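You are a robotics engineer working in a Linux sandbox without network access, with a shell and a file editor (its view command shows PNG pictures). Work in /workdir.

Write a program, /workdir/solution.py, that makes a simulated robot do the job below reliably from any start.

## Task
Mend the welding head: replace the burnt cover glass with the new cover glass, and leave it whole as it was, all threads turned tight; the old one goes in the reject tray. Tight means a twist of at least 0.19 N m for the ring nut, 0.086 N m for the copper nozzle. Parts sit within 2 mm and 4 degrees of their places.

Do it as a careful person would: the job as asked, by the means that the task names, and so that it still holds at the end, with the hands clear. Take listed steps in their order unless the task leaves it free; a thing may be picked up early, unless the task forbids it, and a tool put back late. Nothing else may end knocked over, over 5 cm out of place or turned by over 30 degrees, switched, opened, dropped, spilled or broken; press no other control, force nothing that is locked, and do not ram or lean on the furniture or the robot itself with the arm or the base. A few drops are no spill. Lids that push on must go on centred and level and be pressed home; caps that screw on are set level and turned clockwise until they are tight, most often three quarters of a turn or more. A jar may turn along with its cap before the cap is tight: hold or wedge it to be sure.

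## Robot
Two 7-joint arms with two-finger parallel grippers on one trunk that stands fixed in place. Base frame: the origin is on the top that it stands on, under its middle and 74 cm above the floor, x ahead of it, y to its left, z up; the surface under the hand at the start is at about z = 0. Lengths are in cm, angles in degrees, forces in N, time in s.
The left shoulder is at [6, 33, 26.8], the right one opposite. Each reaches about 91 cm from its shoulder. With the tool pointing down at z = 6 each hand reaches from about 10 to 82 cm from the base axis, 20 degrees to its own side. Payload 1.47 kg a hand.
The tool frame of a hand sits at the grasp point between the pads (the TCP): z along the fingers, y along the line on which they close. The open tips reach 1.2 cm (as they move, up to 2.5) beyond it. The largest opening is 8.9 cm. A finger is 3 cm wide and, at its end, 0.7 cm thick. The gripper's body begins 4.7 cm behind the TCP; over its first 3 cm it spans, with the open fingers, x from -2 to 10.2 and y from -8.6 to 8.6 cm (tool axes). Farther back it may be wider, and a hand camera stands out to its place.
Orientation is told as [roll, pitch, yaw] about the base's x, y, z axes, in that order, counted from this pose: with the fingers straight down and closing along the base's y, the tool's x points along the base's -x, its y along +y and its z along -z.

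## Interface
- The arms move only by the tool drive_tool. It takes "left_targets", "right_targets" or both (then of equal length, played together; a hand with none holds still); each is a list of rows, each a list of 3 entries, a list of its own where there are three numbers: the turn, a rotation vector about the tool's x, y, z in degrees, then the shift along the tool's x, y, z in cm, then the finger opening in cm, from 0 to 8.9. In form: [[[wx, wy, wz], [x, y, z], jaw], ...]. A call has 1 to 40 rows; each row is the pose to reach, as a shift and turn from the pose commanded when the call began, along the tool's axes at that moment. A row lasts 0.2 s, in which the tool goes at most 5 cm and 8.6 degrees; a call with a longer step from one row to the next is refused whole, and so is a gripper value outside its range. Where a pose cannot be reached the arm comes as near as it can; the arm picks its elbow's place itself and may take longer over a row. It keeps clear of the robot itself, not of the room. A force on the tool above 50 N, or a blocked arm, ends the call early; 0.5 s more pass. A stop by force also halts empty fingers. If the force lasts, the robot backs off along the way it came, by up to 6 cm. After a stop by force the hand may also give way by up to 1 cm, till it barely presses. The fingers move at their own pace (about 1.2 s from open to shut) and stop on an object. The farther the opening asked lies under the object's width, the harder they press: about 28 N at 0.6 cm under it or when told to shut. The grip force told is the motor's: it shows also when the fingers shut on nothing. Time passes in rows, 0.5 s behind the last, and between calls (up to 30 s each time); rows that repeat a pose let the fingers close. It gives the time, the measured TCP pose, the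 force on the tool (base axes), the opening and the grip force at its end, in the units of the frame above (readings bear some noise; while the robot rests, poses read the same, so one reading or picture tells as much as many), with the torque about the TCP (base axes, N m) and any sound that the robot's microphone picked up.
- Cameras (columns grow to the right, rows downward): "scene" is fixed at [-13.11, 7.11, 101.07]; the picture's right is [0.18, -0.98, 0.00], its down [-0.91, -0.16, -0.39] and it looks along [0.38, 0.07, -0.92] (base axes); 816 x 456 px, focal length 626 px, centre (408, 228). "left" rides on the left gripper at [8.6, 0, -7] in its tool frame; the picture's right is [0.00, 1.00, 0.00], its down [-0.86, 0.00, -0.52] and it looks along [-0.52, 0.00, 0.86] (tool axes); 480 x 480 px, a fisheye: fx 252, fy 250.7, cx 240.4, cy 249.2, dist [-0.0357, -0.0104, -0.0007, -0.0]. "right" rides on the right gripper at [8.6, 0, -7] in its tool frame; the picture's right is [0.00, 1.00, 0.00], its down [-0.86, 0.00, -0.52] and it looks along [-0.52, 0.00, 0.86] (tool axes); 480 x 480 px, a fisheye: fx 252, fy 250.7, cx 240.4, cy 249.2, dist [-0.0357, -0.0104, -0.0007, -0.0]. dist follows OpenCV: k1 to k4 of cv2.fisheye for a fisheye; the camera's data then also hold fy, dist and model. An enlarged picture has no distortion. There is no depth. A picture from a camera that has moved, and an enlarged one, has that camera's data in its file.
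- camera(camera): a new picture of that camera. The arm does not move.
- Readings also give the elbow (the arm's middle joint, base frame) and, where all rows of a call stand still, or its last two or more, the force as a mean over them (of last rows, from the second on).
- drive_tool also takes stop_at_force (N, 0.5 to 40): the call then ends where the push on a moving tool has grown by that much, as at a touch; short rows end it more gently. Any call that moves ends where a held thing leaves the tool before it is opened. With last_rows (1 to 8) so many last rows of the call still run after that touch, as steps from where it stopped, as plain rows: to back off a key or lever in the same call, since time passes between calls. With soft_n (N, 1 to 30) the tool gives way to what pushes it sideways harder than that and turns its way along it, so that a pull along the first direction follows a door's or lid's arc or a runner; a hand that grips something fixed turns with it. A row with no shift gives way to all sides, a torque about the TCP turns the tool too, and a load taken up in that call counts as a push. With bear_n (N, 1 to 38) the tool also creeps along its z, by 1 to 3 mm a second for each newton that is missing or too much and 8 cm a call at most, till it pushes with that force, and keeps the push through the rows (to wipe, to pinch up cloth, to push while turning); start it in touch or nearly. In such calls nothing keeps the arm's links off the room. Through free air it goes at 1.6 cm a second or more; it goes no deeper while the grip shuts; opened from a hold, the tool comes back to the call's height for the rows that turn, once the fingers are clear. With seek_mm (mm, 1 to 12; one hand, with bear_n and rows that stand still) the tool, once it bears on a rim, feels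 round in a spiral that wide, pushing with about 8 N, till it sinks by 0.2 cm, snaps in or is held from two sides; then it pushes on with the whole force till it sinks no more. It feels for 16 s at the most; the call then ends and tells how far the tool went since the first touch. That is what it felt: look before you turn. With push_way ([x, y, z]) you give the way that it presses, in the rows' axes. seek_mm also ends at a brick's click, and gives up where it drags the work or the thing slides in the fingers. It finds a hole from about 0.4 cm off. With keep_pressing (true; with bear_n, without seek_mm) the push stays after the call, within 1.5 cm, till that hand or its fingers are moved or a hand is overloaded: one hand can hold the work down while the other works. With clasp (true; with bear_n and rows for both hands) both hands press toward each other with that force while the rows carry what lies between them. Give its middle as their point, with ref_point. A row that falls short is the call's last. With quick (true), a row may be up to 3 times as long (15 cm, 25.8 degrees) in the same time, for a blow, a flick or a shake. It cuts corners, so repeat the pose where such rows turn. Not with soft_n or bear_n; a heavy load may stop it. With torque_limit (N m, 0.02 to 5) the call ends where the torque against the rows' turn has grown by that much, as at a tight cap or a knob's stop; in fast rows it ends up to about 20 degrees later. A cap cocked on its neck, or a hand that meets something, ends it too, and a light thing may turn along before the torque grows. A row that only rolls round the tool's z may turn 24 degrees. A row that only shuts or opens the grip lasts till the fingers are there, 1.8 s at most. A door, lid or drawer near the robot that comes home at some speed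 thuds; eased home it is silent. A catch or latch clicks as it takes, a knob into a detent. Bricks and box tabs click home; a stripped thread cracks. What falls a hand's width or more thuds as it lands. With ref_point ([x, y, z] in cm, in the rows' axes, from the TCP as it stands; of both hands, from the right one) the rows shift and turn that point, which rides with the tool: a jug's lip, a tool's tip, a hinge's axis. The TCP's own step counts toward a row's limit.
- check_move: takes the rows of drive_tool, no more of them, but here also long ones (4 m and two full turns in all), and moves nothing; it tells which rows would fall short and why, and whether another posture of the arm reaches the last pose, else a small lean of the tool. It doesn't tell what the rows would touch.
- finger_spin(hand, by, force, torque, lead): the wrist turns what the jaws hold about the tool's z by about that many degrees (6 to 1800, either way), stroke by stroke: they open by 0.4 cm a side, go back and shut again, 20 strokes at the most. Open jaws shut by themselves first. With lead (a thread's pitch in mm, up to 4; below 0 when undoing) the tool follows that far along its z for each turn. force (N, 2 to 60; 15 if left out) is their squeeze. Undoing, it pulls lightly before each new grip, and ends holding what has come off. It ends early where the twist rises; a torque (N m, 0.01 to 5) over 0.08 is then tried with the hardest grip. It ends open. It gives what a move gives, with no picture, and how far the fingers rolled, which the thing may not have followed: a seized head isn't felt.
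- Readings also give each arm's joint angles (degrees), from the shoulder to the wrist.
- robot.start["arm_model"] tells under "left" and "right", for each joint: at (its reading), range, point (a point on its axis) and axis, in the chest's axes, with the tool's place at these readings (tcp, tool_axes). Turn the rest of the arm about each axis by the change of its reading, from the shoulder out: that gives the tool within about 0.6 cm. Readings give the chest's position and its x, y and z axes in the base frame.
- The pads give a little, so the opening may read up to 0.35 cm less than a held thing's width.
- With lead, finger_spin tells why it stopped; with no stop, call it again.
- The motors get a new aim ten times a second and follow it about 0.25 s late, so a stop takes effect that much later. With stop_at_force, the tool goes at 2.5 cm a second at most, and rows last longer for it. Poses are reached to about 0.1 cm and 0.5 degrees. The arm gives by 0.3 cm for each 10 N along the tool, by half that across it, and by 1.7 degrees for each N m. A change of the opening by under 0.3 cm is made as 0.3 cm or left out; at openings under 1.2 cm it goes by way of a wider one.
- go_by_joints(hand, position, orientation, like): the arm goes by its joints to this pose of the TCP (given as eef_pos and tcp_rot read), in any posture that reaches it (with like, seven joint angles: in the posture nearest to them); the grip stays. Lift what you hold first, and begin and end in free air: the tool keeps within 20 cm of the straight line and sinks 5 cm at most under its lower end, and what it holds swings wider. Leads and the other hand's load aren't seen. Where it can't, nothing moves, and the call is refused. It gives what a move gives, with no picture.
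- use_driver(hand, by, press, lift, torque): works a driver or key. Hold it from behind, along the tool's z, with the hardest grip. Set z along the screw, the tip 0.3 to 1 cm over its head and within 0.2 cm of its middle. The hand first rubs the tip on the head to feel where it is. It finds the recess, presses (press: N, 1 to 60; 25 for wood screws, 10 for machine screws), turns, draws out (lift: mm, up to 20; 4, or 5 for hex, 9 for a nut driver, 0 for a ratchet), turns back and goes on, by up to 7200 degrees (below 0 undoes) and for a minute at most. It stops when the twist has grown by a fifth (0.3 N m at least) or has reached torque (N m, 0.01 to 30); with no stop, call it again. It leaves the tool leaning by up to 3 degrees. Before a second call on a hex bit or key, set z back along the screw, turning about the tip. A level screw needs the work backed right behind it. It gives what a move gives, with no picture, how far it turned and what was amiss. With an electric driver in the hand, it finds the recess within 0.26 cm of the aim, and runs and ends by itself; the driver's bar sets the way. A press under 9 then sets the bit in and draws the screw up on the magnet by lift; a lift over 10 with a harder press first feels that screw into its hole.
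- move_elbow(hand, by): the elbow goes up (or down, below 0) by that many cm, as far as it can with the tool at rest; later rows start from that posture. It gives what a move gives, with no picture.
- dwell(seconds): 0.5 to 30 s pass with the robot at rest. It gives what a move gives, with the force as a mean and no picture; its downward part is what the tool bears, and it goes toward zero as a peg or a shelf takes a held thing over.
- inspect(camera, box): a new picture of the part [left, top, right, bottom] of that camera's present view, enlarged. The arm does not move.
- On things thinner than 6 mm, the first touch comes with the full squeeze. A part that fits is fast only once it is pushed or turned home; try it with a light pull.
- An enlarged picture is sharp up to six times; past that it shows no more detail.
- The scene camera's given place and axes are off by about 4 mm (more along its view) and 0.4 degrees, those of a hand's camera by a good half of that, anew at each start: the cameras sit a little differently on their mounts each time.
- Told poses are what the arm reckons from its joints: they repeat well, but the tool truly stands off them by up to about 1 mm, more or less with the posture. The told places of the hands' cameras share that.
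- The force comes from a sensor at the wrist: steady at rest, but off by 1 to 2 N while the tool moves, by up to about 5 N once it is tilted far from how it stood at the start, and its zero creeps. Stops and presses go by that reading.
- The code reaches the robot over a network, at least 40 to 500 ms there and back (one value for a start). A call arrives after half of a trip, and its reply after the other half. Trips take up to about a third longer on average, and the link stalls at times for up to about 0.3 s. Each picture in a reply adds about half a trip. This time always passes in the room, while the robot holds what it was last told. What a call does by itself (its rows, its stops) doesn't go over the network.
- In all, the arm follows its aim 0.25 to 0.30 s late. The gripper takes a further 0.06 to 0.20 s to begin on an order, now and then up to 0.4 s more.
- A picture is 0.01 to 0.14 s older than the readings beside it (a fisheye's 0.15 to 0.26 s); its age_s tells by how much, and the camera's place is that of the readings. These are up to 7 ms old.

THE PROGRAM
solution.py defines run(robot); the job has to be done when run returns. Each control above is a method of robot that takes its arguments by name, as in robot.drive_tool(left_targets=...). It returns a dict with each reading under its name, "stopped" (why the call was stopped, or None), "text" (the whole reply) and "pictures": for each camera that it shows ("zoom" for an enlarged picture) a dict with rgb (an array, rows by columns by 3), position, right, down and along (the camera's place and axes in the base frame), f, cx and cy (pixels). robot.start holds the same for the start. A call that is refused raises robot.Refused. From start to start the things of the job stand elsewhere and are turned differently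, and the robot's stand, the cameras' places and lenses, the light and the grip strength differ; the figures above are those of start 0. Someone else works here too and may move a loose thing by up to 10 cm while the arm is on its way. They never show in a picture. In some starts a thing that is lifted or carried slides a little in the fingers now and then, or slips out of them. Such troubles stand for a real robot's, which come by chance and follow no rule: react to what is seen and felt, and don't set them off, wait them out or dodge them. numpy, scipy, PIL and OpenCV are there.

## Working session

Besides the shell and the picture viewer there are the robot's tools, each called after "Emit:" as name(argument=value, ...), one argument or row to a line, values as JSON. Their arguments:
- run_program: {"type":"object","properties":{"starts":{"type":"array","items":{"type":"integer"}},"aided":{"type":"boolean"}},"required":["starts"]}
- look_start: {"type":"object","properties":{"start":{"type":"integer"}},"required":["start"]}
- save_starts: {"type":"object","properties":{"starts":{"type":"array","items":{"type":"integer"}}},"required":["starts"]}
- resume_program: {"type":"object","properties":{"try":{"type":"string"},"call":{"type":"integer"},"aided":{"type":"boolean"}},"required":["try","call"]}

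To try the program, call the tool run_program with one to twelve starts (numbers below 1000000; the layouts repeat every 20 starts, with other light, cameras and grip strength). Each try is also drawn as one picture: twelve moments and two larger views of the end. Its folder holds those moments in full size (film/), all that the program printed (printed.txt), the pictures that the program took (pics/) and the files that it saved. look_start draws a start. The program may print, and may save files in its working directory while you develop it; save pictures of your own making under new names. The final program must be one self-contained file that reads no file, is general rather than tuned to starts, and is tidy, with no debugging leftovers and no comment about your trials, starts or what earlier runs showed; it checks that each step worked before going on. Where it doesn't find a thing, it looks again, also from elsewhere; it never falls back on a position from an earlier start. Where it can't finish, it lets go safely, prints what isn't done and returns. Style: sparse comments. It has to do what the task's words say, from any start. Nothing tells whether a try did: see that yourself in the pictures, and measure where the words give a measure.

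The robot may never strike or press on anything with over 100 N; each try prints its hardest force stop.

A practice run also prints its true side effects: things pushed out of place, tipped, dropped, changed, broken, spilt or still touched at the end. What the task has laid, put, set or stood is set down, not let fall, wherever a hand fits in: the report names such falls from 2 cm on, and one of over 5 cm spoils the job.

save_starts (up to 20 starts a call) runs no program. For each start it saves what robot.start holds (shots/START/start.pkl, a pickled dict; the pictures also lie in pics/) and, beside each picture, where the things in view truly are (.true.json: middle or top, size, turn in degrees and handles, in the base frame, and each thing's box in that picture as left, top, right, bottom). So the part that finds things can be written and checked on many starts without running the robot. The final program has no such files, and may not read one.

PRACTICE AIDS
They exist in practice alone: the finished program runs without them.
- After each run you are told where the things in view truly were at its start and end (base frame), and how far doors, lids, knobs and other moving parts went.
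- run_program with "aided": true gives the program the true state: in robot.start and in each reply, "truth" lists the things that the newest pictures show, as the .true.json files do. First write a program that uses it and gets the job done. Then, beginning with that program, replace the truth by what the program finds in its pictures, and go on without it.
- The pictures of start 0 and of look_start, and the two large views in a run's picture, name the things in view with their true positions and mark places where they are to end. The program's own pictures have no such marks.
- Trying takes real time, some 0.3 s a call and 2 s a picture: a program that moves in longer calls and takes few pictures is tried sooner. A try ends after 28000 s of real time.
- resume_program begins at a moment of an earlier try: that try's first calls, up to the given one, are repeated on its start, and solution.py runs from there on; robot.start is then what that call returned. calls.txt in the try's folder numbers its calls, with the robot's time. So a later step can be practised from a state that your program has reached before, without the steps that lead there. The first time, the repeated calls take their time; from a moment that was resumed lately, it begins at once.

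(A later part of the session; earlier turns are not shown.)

```bash
cd /workdir && sed -n 1,470p dev/main.py
```

```text
"""Replace the cover glass of the welding head.

The ring nut is undone and lifted off together with the cone, shield and nozzle, so the
nozzle's thread stays shut. Lengths are in cm, angles in degrees, forces in N.
"""
from collections import namedtuple

import cv2
import numpy as np
from scipy import ndimage
from scipy.optimize import least_squares
from scipy.spatial.transform import Rotation

UP = np.array([0.0, 0.0, 1.0])
DOWN = np.diag([-1.0, 1.0, -1.0])
SHOULDER = {"left": np.array([6.0, 33.0]), "right": np.array([6.0, -33.0])}


class Trouble(Exception):
    """The job cannot go on."""


class Mishap(Trouble):
    """A step went wrong and may be tried again."""


def unit(v):
    return v / np.maximum(np.linalg.norm(v, axis=-1, keepdims=True), 1e-9)


def at(xy, z):
    return np.array([xy[0], xy[1], z], float)


def turn(rotvec):
    return Rotation.from_rotvec(rotvec, degrees=True).as_matrix()


def bearing(v):
    return float(np.degrees(np.arctan2(v[1], v[0])))


def heading(angle):
    return np.array([np.cos(np.radians(angle)), np.sin(np.radians(angle)), 0.0])


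def apart(a, b):
    return float(np.hypot(a[0] - b[0], a[1] - b[1]))


ROUND = np.array([heading(angle) for angle in range(0, 360, 5)])
WAYS = ROUND[::2, :2].T


# ---------------------------------------------------------------- parts

class Part(namedtuple("Part", "name rims height width grip stand home colour")):
    """A round part. Its rims (radius, z), its height and the TCP's grip height count from its foot,
    which is at the height stand on a flat top and at the height home in the head."""

    def points(self, foot, lean=(0, 0, 0)):
        return foot + np.concatenate([ROUND * radius + UP * z for radius, z in self.rims]) @ turn(lean).T


SEAT = 6.9
# The nose is seen by its nozzle and gripped by its ring nut.
NOSE = Part("nose", ((1.11, 0), (1.11, 0.8), (0.39, 2.97)), 3.0, 5.1, -0.5, 6.6, 14.3,
            lambda blue, red, yellow: (red > 0.13) & (yellow < 0.42))
GLASS = Part("new glass", ((1.475, 0), (1.475, 1.6)), 1.6, 3.0, 3.42, 0.0, SEAT,
             lambda blue, red, yellow: blue > 0.36)
BURNT = Part("burnt glass", ((1.475, 0), (1.475, 1.6)), 1.6, 3.0, 3.42, 0.0, SEAT,
             lambda blue, red, yellow: (blue < -0.16) & (red > 0.04) & (red < 0.22) & (yellow < 0.33))
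GAS = Part("gas ring", ((1.5, 0), (1.5, 1.0)), 1.0, 3.0, 2.6, 0.6, 8.5,
           lambda blue, red, yellow: (yellow > 0.28) & (red < 0.15))
SEAL = Part("seal ring", ((1.51, 0), (1.51, 0.78), (1.36, 0.9)), 0.9, 3.0, 2.6, 0.6, 9.5,
            lambda blue, red, yellow: red > 0.25)

NOSE_SAG = 1.33
NUT_GRIP = 12.9
NUT_JAW = 5.8
NUT_PITCH = 0.15
NUT_THREAD = 1080
NUT_LOOSE = NUT_GRIP + NUT_PITCH * NUT_THREAD / 360
NUT_TWIST = 0.31
TRAY_FLOOR, PLATE, BODY = 0.4, 0.8, 5.7


# ---------------------------------------------------------------- arms

class Pose(namedtuple("Pose", "p yaw lean")):
    """A TCP pose: place, unwrapped yaw, and a lean (rotation vector) away from pointing down."""

    def __new__(cls, p, yaw, lean=(0, 0, 0)):
        return super().__new__(cls, np.array(p, float), float(yaw), np.array(lean, float))

    @property
    def axes(self):
        return turn(self.lean) @ turn(UP * self.yaw) @ DOWN

    def shifted(self, by):
        return Pose(self.p + by, self.yaw, self.lean)

    def at_height(self, z):
        return Pose(at(self.p, z), self.yaw, self.lean)

    def toward(self, other, t):
        return Pose(*(a + (b - a) * t for a, b in zip(self, other)))


def path(poses, step, swing, roll):
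    """Poses in between, at most step cm and swing degrees apart (roll degrees on the spot)."""
    track = []
    for a, b in zip(poses, poses[1:]):
        shift, lean = np.linalg.norm(b.p - a.p), np.linalg.norm(b.lean - a.lean)
        angle = (abs(b.yaw - a.yaw) + lean) / (roll if shift + lean < 1e-6 else swing)
        count = int(np.ceil(max(shift / step, angle) - 1e-6))
        track += [a.toward(b, (i + 1) / count) for i in range(count)]
    return track or [poses[-1]]


class Arm:
    def __init__(self, robot, side):
        self.robot, self.side = robot, side
        self.read(robot.start)
        self.aim = self.measured(0.0)
        self.jaw = min(self.opening, 8.9)

    def read(self, reply):
        self.pos = np.array(reply[self.side + "_eef_pos"], float)
        self.axes = Rotation.from_euler("xyz", reply[self.side + "_tcp_rot"], degrees=True).as_matrix() @ DOWN
        self.force = np.array(reply[self.side + "_force"], float)
        self.twist = float(reply[self.side + "_ft_torque"][2])
        self.opening = float(reply[self.side + "_opening"])

    def measured(self, near_yaw):
        normal = np.cross(-UP, self.axes[:, 2])
        lean = unit(normal) * np.degrees(np.arctan2(np.linalg.norm(normal), -self.axes[2, 2]))
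        yaw = bearing((turn(-lean) @ self.axes @ DOWN)[:, 0])
        return Pose(self.pos, near_yaw + (yaw - near_yaw + 180) % 360 - 180, lean)

    def rows(self, track):
        back, rows = self.aim.axes.T, []
        for pose in track:
            spin = Rotation.from_matrix(back @ pose.axes).as_rotvec(degrees=True)
            if abs(pose.yaw - self.aim.yaw) > 175:
                spin = UP * (self.aim.yaw - pose.yaw)
            rows.append([spin.tolist(), (back @ (pose.p - self.aim.p)).tolist(), float(self.jaw)])
        return {self.side + "_targets": rows}

    def play(self, track, **options):
        """Drive through the poses, one a row; False if the arm stopped or fell short."""
        while track:
            count = next((i for i, pose in enumerate(track) if i == 40 or abs(pose.yaw - self.aim.yaw) > 175), None)
            part, track = track[:count], track[count:] if count else []
            start, end = self.aim, part[-1]
            reply = self.robot.drive_tool(**self.rows(part), **options)
            self.read(reply)
            if reply["stopped"] and "row's line" in reply["stopped"] and end.yaw == start.yaw:
                way = unit(end.p - start.p)
                self.aim = start.shifted(way * ((self.pos - start.p) @ way))
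                return False
            if reply["stopped"] or "out of reach" in reply["text"]:
                self.aim = self.measured((start.yaw + end.yaw) / 2)
                return False
            seen = self.measured(end.yaw)
            self.aim = seen if abs(seen.yaw - end.yaw) > 1.2 else end
        return True

    def move(self, *poses, step=4.0, rest=0, **options):
        return self.play(path([self.aim, *poses], step, 8.0, 22.6) + [poses[-1]] * rest, **options)

    def true_up(self, goal):
        """Rows count from the robot's own aim, which can drift from ours: correct for that in free air."""
        for _ in range(2):
            seen = self.measured(goal.yaw)
            if apart(seen.p, goal.p) > 0.1 or abs(seen.p[2] - goal.p[2]) > 0.15 or abs(seen.yaw - goal.yaw) > 0.7 \
                    or np.linalg.norm(seen.lean - goal.lean) > 0.6:
                self.aim = self.aim.toward(seen, 0.8)
                self.move(goal, rest=1)

    def seek(self, width):
        """Feel round for the hole that the load bears beside, and push it in."""
        self.read(self.robot.drive_tool(**self.rows([self.aim] * 2), bear_n=10, seek_mm=width))
        self.aim = self.measured(self.aim.yaw)

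    def set_jaw(self, opening):
        if opening != self.jaw:
            self.jaw = opening
            self.play([self.aim])

    def reaches(self, *poses):
        track = path([self.aim, *poses], 8.0, 30.0, 30.0)
        return len(track) <= 40 and "fall short" not in self.robot.check_move(**self.rows(track))["text"]

    def park(self):
        """Swing the left arm round its shoulder and turn its bulky joints away from the work."""
        centre, start = SHOULDER[self.side], self.aim
        first, radius = bearing(start.p[:2] - centre), apart(start.p, centre)
        angles = np.linspace(first, 140, int(abs(140 - first) / 10) + 2)
        reaches = np.interp(angles, [max(first, 60), 140], [radius, 42])
        self.move(*(Pose(at(centre, 42) + reach * heading(angle), start.yaw) for angle, reach in zip(angles, reaches)))
        try:
            self.robot.go_by_joints(hand=self.side, position=self.pos.tolist(), orientation=[0, 0, self.aim.yaw],
                                    like=[-180, -9, 40, 94, 0, 94, 35])
        except self.robot.Refused:
            pass


# ---------------------------------------------------------------- pictures

Match = namedtuple("Match", "foot lean misfit outline")


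class Camera:
    """A picture's camera, corrected by mount: a shift and a turn in its own axes."""

    def __init__(self, picture, mount):
        axes = np.column_stack([picture[key] for key in ("right", "down", "along")])
        self.eye = picture["position"] + axes @ mount[:3]
        self.axes = axes @ turn(mount[3:])
        self.focal = np.array([picture["f"], picture.get("fy", picture["f"])])
        self.centre = np.array([picture["cx"], picture["cy"]])
        self.dist = picture.get("dist")

    def bend(self, angle):
        if self.dist is None:
            return np.tan(np.minimum(angle, 1.5))
        return angle * np.polyval([*self.dist[::-1], 1.0], np.minimum(angle, 1.5) ** 2)

    def project(self, points):
        local = (points - self.eye) @ self.axes
        angle = np.arctan2(np.linalg.norm(local[..., :2], axis=-1), local[..., 2])
        return self.centre + self.focal * unit(local[..., :2]) * self.bend(angle)[..., None]

    def on_level(self, pixels, z):
        flat = (pixels - self.centre) / self.focal
        angles = np.linspace(0, 1.5, 1500)
        angle = np.interp(np.linalg.norm(flat, axis=-1), self.bend(angles), angles)[..., None]
        rays = np.concatenate([unit(flat) * np.sin(angle), np.cos(angle)], -1) @ self.axes.T
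        return self.eye + rays * ((z - self.eye[2]) / np.minimum(rays[..., 2:], -1e-3))

    def pixel_size(self, point):
        return np.linalg.norm(point - self.eye) / self.focal[0]

    def gaps(self, points, outline):
        """How far the points' outline stands out from the given one, in cm, all round."""
        return ((self.project(points) @ WAYS).max(0) - outline) * self.pixel_size(points.mean(0))


class View(Camera):
    def __init__(self, picture, mount, balance):
        super().__init__(picture, mount)
        self.picture = picture
        self.rgb = cv2.GaussianBlur(picture["rgb"].astype(np.float32), (0, 0), 0.8) * balance
        r, g, b = self.rgb.transpose(2, 0, 1)
        self.tints = (b - r) / (b + r + 10), (r - g) / (r + g + 10), (g - b) / (g + b + 10)

    def sample(self, image, points):
        pixels = self.project(points)
        return ndimage.map_coordinates(image.astype(np.float32), [pixels[..., 1], pixels[..., 0]], order=1)

    def bare(self, points):
        """How far each point looks like bare table, from 0 to 1."""
        return self.sample((self.tints[0] > 0.05) & (self.tints[0] < 0.24) & (self.rgb[..., 2] > 60), points)

    def patches(self, mask):
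        mask = mask.astype(np.uint8)
        if self.dist is None:
            mask = cv2.morphologyEx(mask, cv2.MORPH_OPEN, np.ones((5, 5), np.uint8))
        borders, _ = cv2.findContours(mask, cv2.RETR_EXTERNAL, cv2.CHAIN_APPROX_NONE)
        return [border[:, 0].astype(np.float32) for border in borders if len(border) > 16]

    def matches(self, part, z, spread=(5, 5, 0, 0, 0), near=None):
        """Fit the part to each patch of its colour, best first. spread frees x, y, z and two leans."""
        found = []
        gains = (1,) if self.dist is None else (1, 1.3, 1.7)
        for border in (b for gain in gains for b in self.patches(part.colour(*(gain * t for t in self.tints)))):
            middle = self.on_level((border.min(0) + border.max(0)) / 2, z + part.height / 2)
            if not 1.4 < np.ptp(border, axis=0).max() * self.pixel_size(middle) < 7:
                continue
            outline, start = (border @ WAYS).max(0) + 0.5, at(middle if near is None else near, z)
            # Only the far side counts where the wall is too dark to tell or is sunk in the seat.
            far = unit(self.project(start + UP) - self.project(start)) @ WAYS > -0.2
            ways = far if part is BURNT or z == SEAT else slice(None)

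            def pose(u):
                return start + (u * spread)[:3], at((u * spread)[3:], 0)

            def gaps(u):
                return self.gaps(part.points(*pose(u)), outline)[ways]

            def strain(u):
                gap = gaps(u)
                return np.r_[gap / (1 + (gap / 0.03) ** 2) ** 0.25, 0.03 * u]

            u = least_squares(strain, np.zeros(5), max_nfev=40).x
            found.append(Match(*pose(u), np.percentile(abs(gaps(u)), 75), outline))
        return sorted(found, key=lambda match: match.misfit)

    def shows_shield(self, foot):
        """Whether the colourless spatter shield lies round this nozzle."""
        plain = (abs(self.tints[0] + 0.02) < 0.1) & (abs(self.tints[1]) < 0.06)
        return self.sample(plain, foot + 1.8 * ROUND).mean() > 0.45


class Eye:
    """The camera on the working hand."""

    def __init__(self, robot, arm):
        self.robot, self.arm = robot, arm
        self.first = robot.start["pictures"][arm.side]
        self.first_pos, self.first_axes = arm.pos, arm.axes
        self.mount = np.zeros(6)
        palm = np.median(self.first["rgb"][430:460, 180:300].reshape(-1, 3), axis=0) + 1
        self.balance = (palm[1] / palm).astype(np.float32)

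    def wide(self):
        return View(self.robot.camera(camera=self.arm.side)["pictures"][self.arm.side], self.mount, self.balance)

    def close(self, point, radius=3.5):
        lens = Camera(self.first, self.mount)
        point = self.first_pos + self.first_axes @ self.arm.axes.T @ (point - self.arm.pos)
        half = min(radius / lens.pixel_size(point), 230)
        middle = np.clip(lens.project(point), half, 479 - half)
        reply = self.robot.inspect(camera=self.arm.side, box=[int(v) for v in (*(middle - half), *(middle + half))])
        return View(reply["pictures"]["zoom"], self.mount, self.balance)

    def calibrate(self, part, sightings):
        """Fit the camera's mount and the place of a fixed part to its outlines; gives that place."""
        foot = sightings[0][1].foot
        spread = np.array([0.2, 0.2, 0.3, 0.25, 0.25, 0.25])

        def gaps(u):
            points = part.points(foot + at(u[6:], 0))
            return np.concatenate([Camera(view.picture, u[:6] * spread).gaps(points, match.outline)
                                   for view, match in sightings] + [0.12 * u[:6]])

        u = least_squares(gaps, np.zeros(8)).x
        self.mount = u[:6] * spread
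        return foot + at(u[6:], 0)


# ---------------------------------------------------------------- bench

def grid(xs, ys, z):
    return np.stack(np.meshgrid(xs, ys, [float(z)], indexing="ij"), -1)[:, :, 0]


def column(centre, radius, top):
    return at(centre, top) + np.concatenate([ROUND[::3] * radius, ROUND[::9] * radius / 2])


def block(centre, xs, ys, top):
    return at(centre, 0) + grid(*(np.linspace(a, b, int((b - a) / 1.2) + 2) for a, b in (xs, ys)), top).reshape(-1, 3)


class Bench:
    """What stands about, as points that carry the height of the thing's top."""

    GRID = grid(np.arange(-5, 70), np.arange(-40, 55), 0)

    def __init__(self):
        self.head = self.tray = None
        self.places = {}
        self.things = {
            "mast": np.concatenate([column((0, 0), 5, 5), block((0, 0), (-12, 7.4), (-3.2, 3.2), 10.6)]
                                   + [column((x, 0), 1.9, 100) for x in (0, -3, -6)]),
            "arms": np.concatenate([column(centre, 6.5, 40) for centre in SHOULDER.values()])}

    def add_part(self, part, foot):
        self.places[part] = foot
        self.things[part.name] = column(foot, part.width / 2, foot[2] + part.height)

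    def add_head(self, nozzle):
        self.head = nozzle
        self.add_part(NOSE, nozzle)
        self.places.update({part: at(nozzle, part.home) for part in (BURNT, GAS, SEAL)})
        self.things["head"] = np.concatenate([
            block(nozzle, (-5.6, 9.7), (-7.4, 7.4), PLATE), block(nozzle, (-4.2, 4.6), (-4.9, 4.9), BODY),
            block(nozzle, (4.6, 12), (-1.8, 1.8), 4.9), block(nozzle, (-2, 2), (-6.5, -4.9), 3.6),
            column(nozzle, 2.1, 10.4)])

    def add_leaflet(self, view):
        """The leaflet is pale, stands beyond the head and leans back from its front edge."""
        light = view.rgb[..., 1]
        pale = (abs(view.tints[0] + 0.02) < 0.06) & (light > 0.9 * np.median(light[view.tints[0] > 0.08]))
        mask = (view.sample(pale, self.GRID) > 0.5) & (self.GRID[..., 0] > self.things["head"][:, 0].max() - 2)
        mask = ndimage.binary_opening(ndimage.binary_closing(mask, np.ones((3, 3))), np.ones((2, 7)))
        depth = np.cumsum(np.maximum.accumulate(mask, axis=0), axis=0)
        points = (self.GRID + np.minimum(2 * depth, 27)[..., None] * UP)[::2, ::2].reshape(-1, 3)
        self.things["leaflet"] = points[points[:, 2] > 0]

    def add_tray(self, view):
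        """Fit the tray's rectangle over yellow and off the bare table; False if it is not in view."""
        points = grid(np.arange(-10, 65, 0.4), np.arange(-45, 50, 0.4), 2.0)
        score = view.sample((view.tints[2] > 0.2) & (view.tints[1] < 0.2), points) - view.bare(points)
        around, fits = grid(*[np.linspace(-7.2, 7.2, 37)] * 2, 0), []
        for angle in range(0, 180, 6):
            inside = (abs(around @ turn(UP * angle)) <= (5.6, 4.6, 0)).all(-1)
            cover = cv2.filter2D(score, -1, inside / inside.sum())
            fits.append((cover.max(), angle, cover.argmax()))
        cover, angle, index = max(fits)
        if cover < 0.55:
            return False
        self.tray = at(points.reshape(-1, 3)[index], TRAY_FLOOR)
        rim = block((0, 0), (-5.6, 5.6), (-4.6, 4.6), 2.5)
        self.things["tray"] = rim[(abs(rim[:, :2]) > (5.5, 4.5)).any(1)] @ turn(-UP * angle) + at(self.tray, 0)
        return True

    def floor(self, point):
        """The height of the top under this point."""
        x, y, _ = point - self.head
        if -4.2 < x < 4.6 and abs(y) < 4.9:
            return BODY
        if -5.6 < x < 9.7 and abs(y) < 7.4:
            return PLATE
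        return TRAY_FLOOR if self.tray is not None and apart(point, self.tray) < 4.5 else 0.0

    def skyline(self):
        """The height over which the hand is clear of the work."""
        return max(10.6, self.places[NOSE][2] + NOSE.height) if NOSE.name in self.things else 10.6

    def on_leaflet(self, point):
        return bool((np.hypot(*(self.things["leaflet"] - point).T[:2]) < 1.5).any())

    def clearance(self, pose, jaw, hang, spare=0.0):
        """The gap round a hand that points down, leaving out what is within spare of its axis."""
        x, y, z = ((np.concatenate(list(self.things.values())) - pose.p) @ turn(UP * pose.yaw)).T
        side = jaw / 2
        boxes = [(0, side, side, -hang), (0, 1.5, side + 0.8, -2.5), (0, 1.5, side + 1.6, -1), (0, 1.9, side + 4.2, 1.8),
                 (0, 3.8, 6.5, 4.7), (-6.3, 4.3, 2.5, 4.7), (-5, 2, 1.5, 1.5)]
        gaps = np.min([np.max([abs(x - middle) - long, abs(y) - wide, bottom - z], axis=0)
                       for middle, long, wide, bottom in boxes], axis=0)
        return gaps[np.hypot(x, y) >= spare].min()

    def free_spots(self, view):
        """Places on the bare table with room for the hand, best first."""
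        room = ndimage.distance_transform_edt(view.bare(self.GRID) > 0.5)
        spots = []
        for spot, free in zip(self.GRID[::2, ::2].reshape(-1, 3), room[::2, ::2].ravel()):
            if free >= 4 and 14 < spot[0] < 48 and -30 < spot[1] < self.head[1] and apart(spot, SHOULDER["right"]) > 21:
                crowding = sum(max(0, (5 if name in ("head", "tray") else 12) - np.hypot(*(points - spot).T[:2]).min()) ** 2
                               for name, points in self.things.items() if len(points))
                spots.append((crowding + 4 * max(0, 6 - free) + apart(spot, self.head) + 0.5 * spot[1], spot))
        return [spot for _, spot in sorted(spots, key=lambda entry: entry[0])]


# ---------------------------------------------------------------- the job

class Repair:
    LOOKOUTS = [(25, 0, 36), (28, -16, 36), (27, 16, 36), (38, -6, 38), (20, -8, 26)]
    HUBS = [(x, y) for x in (17, 22, 28) for y in (-16, -6, 4, 14)]

    def __init__(self, robot):
        self.robot = robot
        self.arm = Arm(robot, "right")
        self.eye = Eye(robot, self.arm)
        self.bench = Bench()
        self.overview = self.stroke = None
        self.held = ()
        self.engaged = NUT_THREAD

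    # ---- getting about

    @property
    def hang(self):
        """How far the fingertips or their load reach below the TCP."""
        return 2.5 if not self.held else 7.6 if NOSE in self.held else 3.5

    def plan(self, goal, *then):
```

```bash
cd /workdir && sed -n 470,900p dev/main.py
```

```text
    def plan(self, goal, *then):
        """A clear route to the goal from which the arm also reaches the poses after it."""
        start = self.arm.aim
        rise, drop = (pose.at_height(max(self.bench.skyline() + self.hang + 1.8, pose.p[2])) for pose in (start, goal))
        routes = [[goal]]
        if apart(start.p, goal.p) > 2 or abs(start.yaw - goal.yaw) > 5:
            hubs = [at(hub, max(rise.p[2], drop.p[2])) for hub in self.HUBS]
            routes += [[rise, drop, goal]] + [[rise, Pose(hub, start.yaw), Pose(hub, goal.yaw), drop, goal] for hub in hubs]

        def cost(route):
            track = path([start, *route], 2.5, 20, 20)
            gaps = [self.bench.clearance(pose, self.arm.opening, self.hang if self.held else 0) for pose in track]
            return len(track) + sum(30 * max(0, 1.5 - gap) + max(0, 3 - gap) for gap in gaps)

        return next((route for route in sorted(routes, key=cost)[:4] if self.arm.reaches(*route, *then)), None)

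    def travel(self, goal, *then):
        route = self.plan(goal, *then)
        arrived = route is not None and self.arm.move(*route, rest=1)
        self.check_grip()
        if arrived:
            self.arm.true_up(goal)
        return arrived

    def hover(self, point, low, high, afresh=False):
        """Go over the point, turned so that the hand fits when it comes down to the height low."""
        def cost(yaw):
            gap = self.bench.clearance(Pose(at(point, low), yaw), self.arm.opening + 0.8, 0, spare=2.8)
            change = abs(yaw - self.arm.aim.yaw)
            habit = 100 * (change < 40) if afresh else -20 * (change < 5)
            return 400 * max(0, 0.8 - gap) + 60 * max(0, 2 - gap) + abs(yaw) + habit

        outward = bearing(point[:2] - SHOULDER["right"])
        yaws = sorted((yaw for yaw in range(-300, 120, 15) if outward - 350 < yaw < outward - 10), key=cost)[:10]
        # Close to the shoulder, the arm only gets down with its fingers leaning inward.
        for lean in (0, 5, 10) if apart(point, SHOULDER["right"]) < 21 else (0,):
            for yaw in yaws:
                pose = Pose(at(point, high), yaw, lean * heading(outward + 90))
                if self.travel(pose, pose.at_height(low - 0.5)):
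                    return
        raise Trouble(f"the hand cannot get to {np.round(point[:2])}")

    def over(self, point, z):
        """The hand as it is turned now, with its pads over the point."""
        aim = self.arm.aim
        return Pose(at(point - 2.2 * aim.axes[:, 2], z), aim.yaw, aim.lean)

    def rise(self, z):
        self.arm.move(self.arm.aim.at_height(max(z, self.arm.aim.p[2])), step=2.5, rest=1)

    # ---- finding things

    def views(self):
        """Wide pictures, from where the hand is and then from other places."""
        yield self.eye.wide()
        for lookout in self.LOOKOUTS:
            if self.travel(Pose(lookout, 0)):
                yield self.eye.wide()

    def sightings(self, view, part):
        """Where the picture shows the part standing: in the head or on some top."""
        bench = self.bench
        found = [match for match in view.matches(part, part.home) if apart(match.foot, bench.head) < 1]
        for floor in (0.0, TRAY_FLOOR, PLATE, BODY):
            for under in (0, GAS.height) if part is SEAL else (0,):
                found += [match for match in view.matches(part, floor + under + part.stand)
                          if bench.floor(match.foot) == floor and apart(match.foot, bench.head) > 2.5]
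        return sorted((match for match in found if apart(match.foot, (22, 0)) < 42 and not bench.on_leaflet(match.foot)),
                      key=lambda match: match.misfit)

    def search(self, part, besides=()):
        for view in self.views():
            for match in self.sightings(view, part):
                if match.misfit < 0.22 and all(apart(match.foot, place) > 2 for place in besides):
                    self.bench.add_part(part, match.foot)
                    return
        raise Trouble(f"the {part.name} is not to be seen")

    def close_in(self, part):
        """Hover over the part and measure where its foot is, looking for it if it has gone."""
        misses = []
        for _ in range(8):
            foot = self.bench.places[part]
            missed_here = sum(apart(foot, miss) < 2 for miss in misses)
            low = foot[2] + part.grip - (GAS.height if part is SEAL and self.on_gas(foot) else 0)
            self.hover(foot, low, foot[2] + part.height + (4.6 if part is NOSE else 6.5), afresh=missed_here)
            found = self.sightings(self.eye.close(foot + UP * part.height / 2), part)
            if found and found[0].misfit < 0.08:
                self.bench.add_part(part, found[0].foot)
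                if np.linalg.norm(found[0].foot - foot) < 1.2:
                    return found[0].foot
            else:
                misses.append(foot)
                self.search(part, [miss for miss in misses if sum(apart(miss, other) < 2 for other in misses) > 1])
        raise Trouble(f"the {part.name} cannot be made out")

    def on_gas(self, seal):
        return seal[2] > self.bench.floor(seal) + SEAL.stand + GAS.height / 2

    def find_tray(self):
        if not any(self.bench.add_tray(view) for view in self.views()):
            raise Trouble("the reject tray is not to be seen")

    def find_head(self):
        for view in self.views():
            # The leaflet beyond the head has pictures of the nozzle.
            seen = [match.foot for match in view.matches(NOSE, NOSE.home)
                    if match.misfit < 0.22 and view.shows_shield(match.foot)]
            if seen:
                self.bench.add_head(min(seen, key=lambda foot: foot[0]))
                self.bench.add_leaflet(view)
                if self.sight_head():
                    return
        raise Trouble("the welding head is not to be seen")

    def sight_head(self):
        """See the nozzle from several sides, which also tells how the camera sits on the hand."""
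        head, seen = self.bench.head, []
        for height, yaw in ((27, -30), (21.5, -30), (21.5, 55), (27, 55), (24, 10), (24, -70)):
            if self.travel(Pose(at(head + (0.5, -2.5, 0), height), yaw)):
                view = self.eye.close(head + UP * NOSE.height / 2)
                seen += [(view, match) for match in view.matches(NOSE, NOSE.home)[:1] if match.misfit < 0.08]
            if len(seen) == 3:
                self.bench.add_head(self.eye.calibrate(NOSE, seen))
                return True
        return False

    def survey(self):
        Arm(self.robot, "left").park()
        self.arm.move(Pose(at(self.LOOKOUTS[0], self.arm.aim.p[2]), 0), rest=1)
        self.find_head()
        self.travel(Pose(self.LOOKOUTS[0], 0))
        self.overview = self.eye.wide()
        self.find_tray()
        self.search(GLASS)

    # ---- the ring nut

    def nut_pose(self, yaw, z=NUT_GRIP):
        return Pose(at(self.bench.head, z), yaw)

    def find_stroke(self):
        """The widest run of yaws (first, middle, last) through which the open hand can turn round the nut."""
        stroke = (0, 0, 0)
        for middle in (0, -200, 55, -120):
            route = self.plan(self.nut_pose(middle, 21.5), self.nut_pose(middle))
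            ends = [middle, middle]
            for side, step, most in ((0, -11.25, 102), (1, 11.25, 57)) if route else ():
                while abs(ends[side] + step - middle) < most:
                    pose = self.nut_pose(ends[side] + step)
                    if self.bench.clearance(pose, NUT_JAW, 0, spare=2.8) < 0.5:
                        break
                    if not self.arm.reaches(*route, self.nut_pose(middle), pose):
                        break
                    ends[side] += step
            stroke = max(stroke, (ends[0], middle, ends[1]), key=np.ptp)
            if np.ptp(stroke) >= 78:
                break
        if np.ptp(stroke) < 20:
            raise Trouble("there is no room to turn the ring nut")
        return stroke

    def go_over_nut(self, z):
        self.stroke = self.stroke or self.find_stroke()
        if not self.travel(self.nut_pose(self.stroke[1], z), self.nut_pose(self.stroke[1])):
            raise Mishap("the hand did not get to the head")

    def nut_height(self):
        return NUT_LOOSE - NUT_PITCH * np.clip(self.engaged, 0, NUT_THREAD) / 360

    def regrip_nut(self, yaw):
        self.release(NUT_JAW)
        self.arm.true_up(self.nut_pose(self.arm.aim.yaw, self.arm.aim.p[2]))
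        self.arm.move(self.nut_pose(self.arm.aim.yaw, self.nut_height()), self.nut_pose(yaw, self.nut_height()))
        self.squeeze(NOSE)

    def screw(self, yaw, **options):
        """Turn the gripped nut to this yaw, following its thread; False if the turn was stopped."""
        start = self.arm.aim
        end = self.nut_pose(yaw, start.p[2] + NUT_PITCH * (yaw - start.yaw) / 360)
        count = max(1, int(np.ceil(abs(yaw - start.yaw) / 22.6)))
        free = self.arm.play([start.toward(end, (i + 1) / count) for i in range(count)], **options)
        self.engaged -= self.arm.aim.yaw - start.yaw
        return free

    def undo_nut(self):
        """Unscrew the ring nut and lift the nose off by it."""
        self.arm.set_jaw(NUT_JAW)
        self.go_over_nut(21.5)
        first, middle, last = self.stroke
        self.arm.move(self.nut_pose(middle, 17.5), step=2.5)
        if not self.arm.move(self.nut_pose(middle, self.nut_height()), step=0.5, stop_at_force=8):
            raise Mishap("the hand met something on its way to the ring nut")
        while self.engaged > -NUT_THREAD:
            self.regrip_nut(first)
            if not self.screw(last) and self.arm.aim.yaw < first + 10:
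                raise Mishap("the ring nut does not turn")
            if self.engaged < 0 and self.arm.move(self.arm.aim.shifted(UP * 0.8), step=0.1, stop_at_force=6):
                self.engaged = 0
                self.arm.move(self.nut_pose(middle, self.arm.aim.p[2]))
                return self.lift((NOSE,), 20.5)
        raise Trouble("the ring nut does not come off")

    def tighten_nut(self):
        first, middle, last = self.stroke
        self.held = ()
        while self.screw(first, torque_limit=0.15):
            if self.engaged > NUT_THREAD + 720:
                self.engaged = 0
                raise Mishap("the ring nut does not catch its thread")
            self.regrip_nut(last)
        if self.engaged < NUT_THREAD - 280:
            raise Mishap("the ring nut jams on its thread")
        self.engaged = NUT_THREAD
        self.release(NUT_JAW)
        zero = self.arm.twist
        self.regrip_nut(self.arm.aim.yaw + 22.5 * max(0, (last - self.arm.aim.yaw) // 22.5))
        most = 0.0
        for _ in range(60):
            if self.arm.aim.yaw - 3 < first:
                self.regrip_nut(last)
            self.screw(self.arm.aim.yaw - 3)
            most = max(most, self.arm.twist - zero)
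            if most > NUT_TWIST:
                break
        self.release(NUT_JAW)
        self.arm.move(self.nut_pose(middle))
        self.rise(21.5)
        if most < 0.22:
            raise Trouble("the ring nut does not get tight")

    # ---- carrying

    def holds(self):
        return self.arm.opening > self.arm.jaw + 0.2

    def check_grip(self):
        if self.held and not self.holds():
            raise Mishap(f"the {self.held[0].name} slipped out of the fingers")

    def squeeze(self, part):
        self.arm.set_jaw(part.width - 0.65)
        if not part.width - 0.4 < self.arm.opening < part.width + 0.3:
            self.arm.set_jaw(part.width + 1.2)
            raise Mishap(f"the {part.name} is not between the fingers")

    def release(self, jaw=None):
        self.arm.set_jaw(jaw or self.held[0].width + 1.2)
        self.held = ()

    def lift(self, pile, z):
        self.held = pile
        for part in pile:
            self.bench.things.pop(part.name, None)
        self.rise(z)
        self.check_grip()

    def pick(self, pile, foot):
        """Take the pile of parts from under the hovering hand."""
        base, high = pile[0], self.arm.aim.p[2]
        grip = self.over(self.bench.head if apart(foot, self.bench.head) < 0.22 else foot, foot[2] + base.grip)
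        self.arm.move(grip.at_height(high), grip.at_height(min(high, grip.p[2] + 3.5)), step=2.5)
        if not self.arm.move(grip, step=0.5, stop_at_force=6):
            raise Mishap(f"the hand met something on its way to the {base.name}")
        self.squeeze(base)
        self.lift(pile, high)

    def in_hand(self):
        """How far the load has shifted in the fingers."""
        base, top = self.held[0], self.held[-1]
        under = sum(part.height for part in self.held[:-1])
        foot = self.arm.pos + UP * (under - base.grip - (NOSE_SAG if base is NOSE else 0))
        spread = (0.1, 0.1, 0.6) + ((0.7, 0.7) if base is NOSE else (3, 3))
        found = self.eye.close(foot + UP * top.height / 2).matches(top, foot[2], spread, foot)
        if not found or found[0].misfit > 0.08:
            return np.zeros(3)
        shift = found[0].foot - foot + under * (UP - turn(found[0].lean) @ UP)
        if np.linalg.norm(found[0].lean) > 5 or base is NOSE and np.hypot(*shift[:2]) > 0.3:
            raise Mishap(f"the {base.name} sits askew in the fingers")
        closing = self.arm.axes[:, 1]
        return shift * UP if base is NOSE else shift - closing * (shift @ closing)

    def touch_down(self, goal, depth):
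        """Lower the load onto what is under it, at most depth below the goal; gives how far above that it bears."""
        self.arm.move(goal.at_height(self.arm.aim.p[2]), rest=1)
        if self.arm.move(goal.at_height(min(goal.p[2] + 1.3, self.arm.aim.p[2])), step=1.5, stop_at_force=6):
            self.arm.move(goal.shifted(-UP * depth), step=0.2, stop_at_force=4)
        self.check_grip()
        return self.arm.pos[2] - goal.p[2]

    def insert(self, z):
        """Put the load home in the head, with the TCP at the height z."""
        goal = self.over(self.bench.head, z).shifted(-self.in_hand())
        gap = self.touch_down(goal, 0.7)
        if 0.3 < gap < 3:
            self.arm.seek(4)
            gap = self.arm.pos[2] - goal.p[2]
        # A glass that is in the mouth of its seat slides home as it is let go.
        if not -0.5 < gap < (0.75 if GLASS in self.held else 0.35):
            raise Mishap(f"the {self.held[0].name} does not go home")

    def leave(self, foot, within):
        """Let go of the pile that stands with its foot here, and see that it does."""
        pile = self.held
        self.release()
        for part in pile:
            self.bench.places[part] = foot
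            foot = foot + UP * part.height
        self.confirm(pile[-1], within)

    def confirm(self, part, within):
        place = self.bench.places[part]
        self.rise(place[2] + part.height + 4.6)
        if np.linalg.norm(self.close_in(part) - place) > within:
            raise Mishap(f"the {part.name} is not where it was put")

    def set_down(self, foot):
        base = self.held[0]
        if self.touch_down(self.over(foot, foot[2] + base.grip), 1.2) > 1.0:
            raise Mishap(f"something is in the way of the {base.name}")
        self.leave(foot, 0.8)

    def lay_aside(self):
        base = self.held[0]
        for _ in range(4):
            for spot in self.bench.free_spots(self.overview)[:1]:
                self.hover(spot, base.stand + base.grip, 21 if base is NOSE else 13)
                if self.eye.wide().bare(np.concatenate([spot + ROUND * radius for radius in (1, 2, 3)])).mean() > 0.9:
                    return self.set_down(at(spot, base.stand))
                self.bench.things[f"something at {spot}"] = column(spot, 2, 2.5)
            self.travel(Pose(self.LOOKOUTS[0], 0))
            self.overview = self.eye.wide()
        raise Trouble(f"there is no room to put the {base.name} down")

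    def discard(self):
        for _ in range(4):
            tray = self.bench.tray
            self.hover(tray, TRAY_FLOOR + BURNT.grip, 15)
            self.find_tray()
            if apart(self.bench.tray, self.arm.pos) < 1.5:
                return self.set_down(self.bench.tray)
        raise Trouble("the reject tray does not stay in place")

    def fit(self):
        base = self.held[0]
        low = base.home + base.grip
        self.hover(self.bench.head, low, low + 3.2)
        self.insert(low)
        self.leave(at(self.bench.head, base.home), 0.22)

    def close_head(self):
        self.go_over_nut(20)
        self.insert(NUT_LOOSE)
        self.bench.add_part(NOSE, self.bench.head)
        self.tighten_nut()
        self.confirm(NOSE, 0.3)

    def bring(self, pile, put):
        """Take the pile from wherever it stands and put it; start over if that goes wrong."""
        base, top = pile[0], pile[-1]
        for _ in range(6):
            try:
                if self.held:
                    self.lay_aside()
                self.arm.set_jaw(base.width + 1.2)
                foot = self.close_in(top)
                if base is NOSE and apart(foot, self.bench.head) < 1:
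                    self.undo_nut()
                elif base is top or self.on_gas(foot):
                    self.pick(pile, foot - UP * sum(part.height for part in pile[:-1]))
                else:
                    for part in pile if put == self.fit else reversed(pile):
                        self.bring((part,), put)
                    return
                return put()
            except Mishap as mishap:
                print("Trying again:", mishap)
                self.back_off(base)
        raise Trouble(f"the {base.name} could not be put in its place")

    def back_off(self, part):
        if not (self.held and self.holds()):
            self.release(max(self.arm.jaw, part.width + 1.2))
        self.rise(self.bench.skyline() + self.hang + 1.8)

    def let_go(self):
        """Put down whatever is held, on a free spot if there is one, and draw clear."""
        try:
            if self.held:
                self.back_off(self.held[0])
            if self.held:
                self.lay_aside()
        except Trouble:
            if self.held:
                self.arm.move(self.arm.aim.at_height(2), step=0.3, stop_at_force=4)
        self.release(max(self.arm.jaw, self.arm.opening + 1))
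        self.rise(30)

    def run(self):
        steps = [("find the head, the tray and the new glass", self.survey),
                 ("take the nose off", lambda: self.bring((NOSE,), self.lay_aside)),
                 ("take the rings out", lambda: self.bring((GAS, SEAL), self.lay_aside)),
                 ("put the burnt glass in the tray", lambda: self.bring((BURNT,), self.discard)),
                 ("fit the new glass", lambda: self.bring((GLASS,), self.fit)),
                 ("put the rings back", lambda: self.bring((GAS, SEAL), self.fit)),
                 ("screw the nose on tight", lambda: self.bring((NOSE,), self.close_head))]
        for index, (_, step) in enumerate(steps):
            try:
                step()
            except (Trouble, self.robot.Refused) as trouble:
                print(f"Stopped: {trouble}. Not done: " + "; ".join(name for name, _ in steps[index:]))
                return self.let_go()
        self.rise(30)
        print("The cover glass is replaced and the ring nut is tight.")


def run(robot):
    Repair(robot).run()
```

```bash
cd /workdir && cat dev/dbg.py dev/lib.py dev/L.sh; ls; ls dev; ls tries 2>/dev/null | tail -20
```

```text
# ================================================================ dev logging
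import pickle, time as _time
_LOG = open('log.txt', 'w'); _STATE = {'truth': {}, 'clock': 0, 'n': 0}; _SHOTS = []
def log(*a):
    _LOG.write(" ".join(map(str, a)) + "\n"); _LOG.flush()
def _fmt(v):
    if isinstance(v, Part): return v.name
    if isinstance(v, View): return 'view'
    if isinstance(v, Match): return f'Match({np.round(v.foot,2)}, lean {np.round(v.lean[:2],1)}, misfit {v.misfit:.3f})'
    if isinstance(v, Pose): return f'Pose({np.round(v.p,2)},{v.yaw:.0f})'
    if isinstance(v, np.ndarray): return str(np.round(v, 2))
    if isinstance(v, (tuple, list)): return '(' + ', '.join(_fmt(x) for x in v[:8]) + ')'
    if isinstance(v, float): return f'{v:.2f}'
    return getattr(v,'__name__',str(v)[:60])
class _Spy:
    def __init__(s, robot): s._r = robot; s.start = robot.start; s.Refused = robot.Refused; s._see(robot.start)
    def _see(s, r):
        _STATE['clock'] = r.get('clock', _STATE['clock'])
        for t in r.get('truth') or []:
            if 'centre' in t and t['name'] not in ('leaflet', 'bench bin'):
                new = (t['centre'], t['tilt'], t['yaw']); old = _STATE['truth'].get(t['name'])
                if old is None or np.abs(np.subtract(old[0], new[0])).max() > 0.01 or old[1] != new[1]:
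                    log('        *', t['name'], t['centre'], 'tilt', t['tilt'], 'yaw', t['yaw']); _STATE['truth'][t['name']] = new
    def __getattr__(s, name):
        def call(**kw):
            _STATE['n'] += 1
            r = getattr(s._r, name)(**kw); k = 'left' if 'left_targets' in kw else 'right'
            ex = ' / '.join(l for l in r['text'].split('\n') if not l.startswith(('left_', 'right_', 'chest', 'clock', 'head pan', 'truth')) and 'joints allow' not in l)
            if name == 'drive_tool':
                log(f"    [{_STATE['n']}] t={r['clock']} n={len(kw[k+'_targets'])} p={r[k+'_eef_pos']} rpy={r[k+'_tcp_rot']} F={r[k+'_force']} T={r[k+'_ft_torque'][2]} o={r[k+'_opening']} g={r[k+'_grasp_force']}", ex[:170])
            elif name == 'check_move':
                if 'fall short' in r['text']: log(f"    [{_STATE['n']}] check:", ex[:150])
            else:
                log(f"    [{_STATE['n']}] {name}", ex[:60] + str(r.get('left_joint angles')) if name not in ('camera', 'inspect') else '')
            s._see(r)
            return r
        return call
def _wrap(cls, name, enter=True):
    f = getattr(cls, name)
    def g(self, *a, **k):
        if enter: log(f'> {name}', _fmt(a))
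        out = f(self, *a, **k)
        if out is not None: log(f'< {name}', '' if enter else _fmt(a), '=', _fmt(out))
        return out
    setattr(cls, name, g)
for _n, _f in list(vars(Repair).items()):
    if callable(_f) and not _n.startswith('_') and _n not in ('nut_pose', 'views', 'plan', 'screw', 'squeeze', 'regrip_nut', 'rise', 'release', 'run', 'travel', 'over', 'holds', 'check_grip', 'nut_height', 'on_gas', 'sightings', 'lift', 'confirm'):
        _wrap(Repair, _n)
_wrap(Eye, 'calibrate', False)
def _keep(view, **more):
    pic = dict(view.picture, rgb=cv2.imencode('.png', view.picture['rgb'])[1]); job = _STATE['job']
    with open('shots.pkl', 'ab') as f: pickle.dump(dict(pic=pic, call=_STATE['n'], mount=job.eye.mount, balance=job.eye.balance, truth=dict(_STATE['truth']), pos=job.arm.pos, held=[p.name for p in job.held], **more), f)
def _kept(name):
    f = getattr(Eye, name)
    def g(self, *a):
        v = f(self, *a); _keep(v, kind=name, args=a); return v
    setattr(Eye, name, g)
_kept('wide'); _kept('close')
_sight = Repair.sightings
def _logsight(self, view, part):
    out = _sight(self, view, part); log('      sightings', part.name, _fmt(out[:2])); return out
Repair.sightings = _logsight
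_matches = View.matches
def _logmatches(self, part, z, *a, **k):
    out = _matches(self, part, z, *a, **k)
    if a: log('      matches', part.name, _fmt(out[:1]))
    return out
View.matches = _logmatches
_print = print
def print(*a):
    log('PRINT', *a); _print(*a)
_init = Repair.__init__
def _loginit(self, robot): _STATE['job'] = self; _init(self, robot)
Repair.__init__ = _loginit
_run = run
def run(robot):
    _run(_Spy(robot)); print('t', _STATE['clock'], 'calls', _STATE['n'])
import pickle, json, glob, sys, os, time
os.chdir('/workdir')
exec(open('dev/main.py').read())
np.set_printoptions(linewidth=200,suppress=True)
def truth(ts, name):
    for t in ts:
        if t['name'] == name and 'centre' in t: return t
def save(path, rows, size=None):
    if size: rows=[[cv2.resize(i,(size,size),interpolation=cv2.INTER_AREA if size<i.shape[0] else cv2.INTER_CUBIC) for i in r] for r in rows]
    n=max(len(r) for r in rows); rows=[r+[np.zeros_like(r[0])]*(n-len(r)) for r in rows]
    cv2.imwrite(path, np.vstack([np.hstack(r) for r in rows])[:,:,::-1])
def loadpic(path):
    j=json.load(open(path[:-4]+'.json')); p={k:(np.array(v,float) if isinstance(v,list) else v) for k,v in j.items()}
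    p['rgb']=cv2.imread(path)[:,:,::-1].copy(); return p
def shots(run):
    out=[]; f=open(f'runs/{run}/shots.pkl','rb')
    while True:
        try: s=pickle.load(f)
        except EOFError: return out
        s['view']=View(dict(s['pic'],rgb=cv2.imdecode(s['pic']['rgb'],1)),s['mount'],s['balance']); out.append(s)
NOZZLE=NOSE
PARTS={p.name:p for p in (NOZZLE,GLASS,BURNT,GAS,SEAL)}
def overlay(v,part,pts=None):
    im=v.picture['rgb'].copy()
    for b in v.patches(part.colour(*v.tints)): cv2.polylines(im,[b.astype(np.int32)],True,(0,255,0),1)
    if pts is not None:
        for u in v.project(pts): cv2.circle(im,tuple(np.round(u).astype(int)),1,(255,255,0),-1)
    return im
#!/bin/sh
grep -v "inspect\|\* spatter\|\* copper\|\* reject\|\* nose cone" /workdir/runs/$1/log.txt | cut -c1-${2:-150}
dev
pics
runs
shots
solution.py
start0
L.sh
base.py
dbg.py
e1.py
e2.py
e3.py
e4.py
e5.py
e6.py
e7.py
e8.py
e9.py
job.py
lib.py
main.py
main_v1.py
motion.py
o.png
s1.py
sheet.py
slides.py
t1.py
t10.py
t11.py
t12.py
t2.py
t3.py
t4.py
t5.py
t6.py
t7.py
t8.py
t9.py
top.py
view.py
x1.py
```

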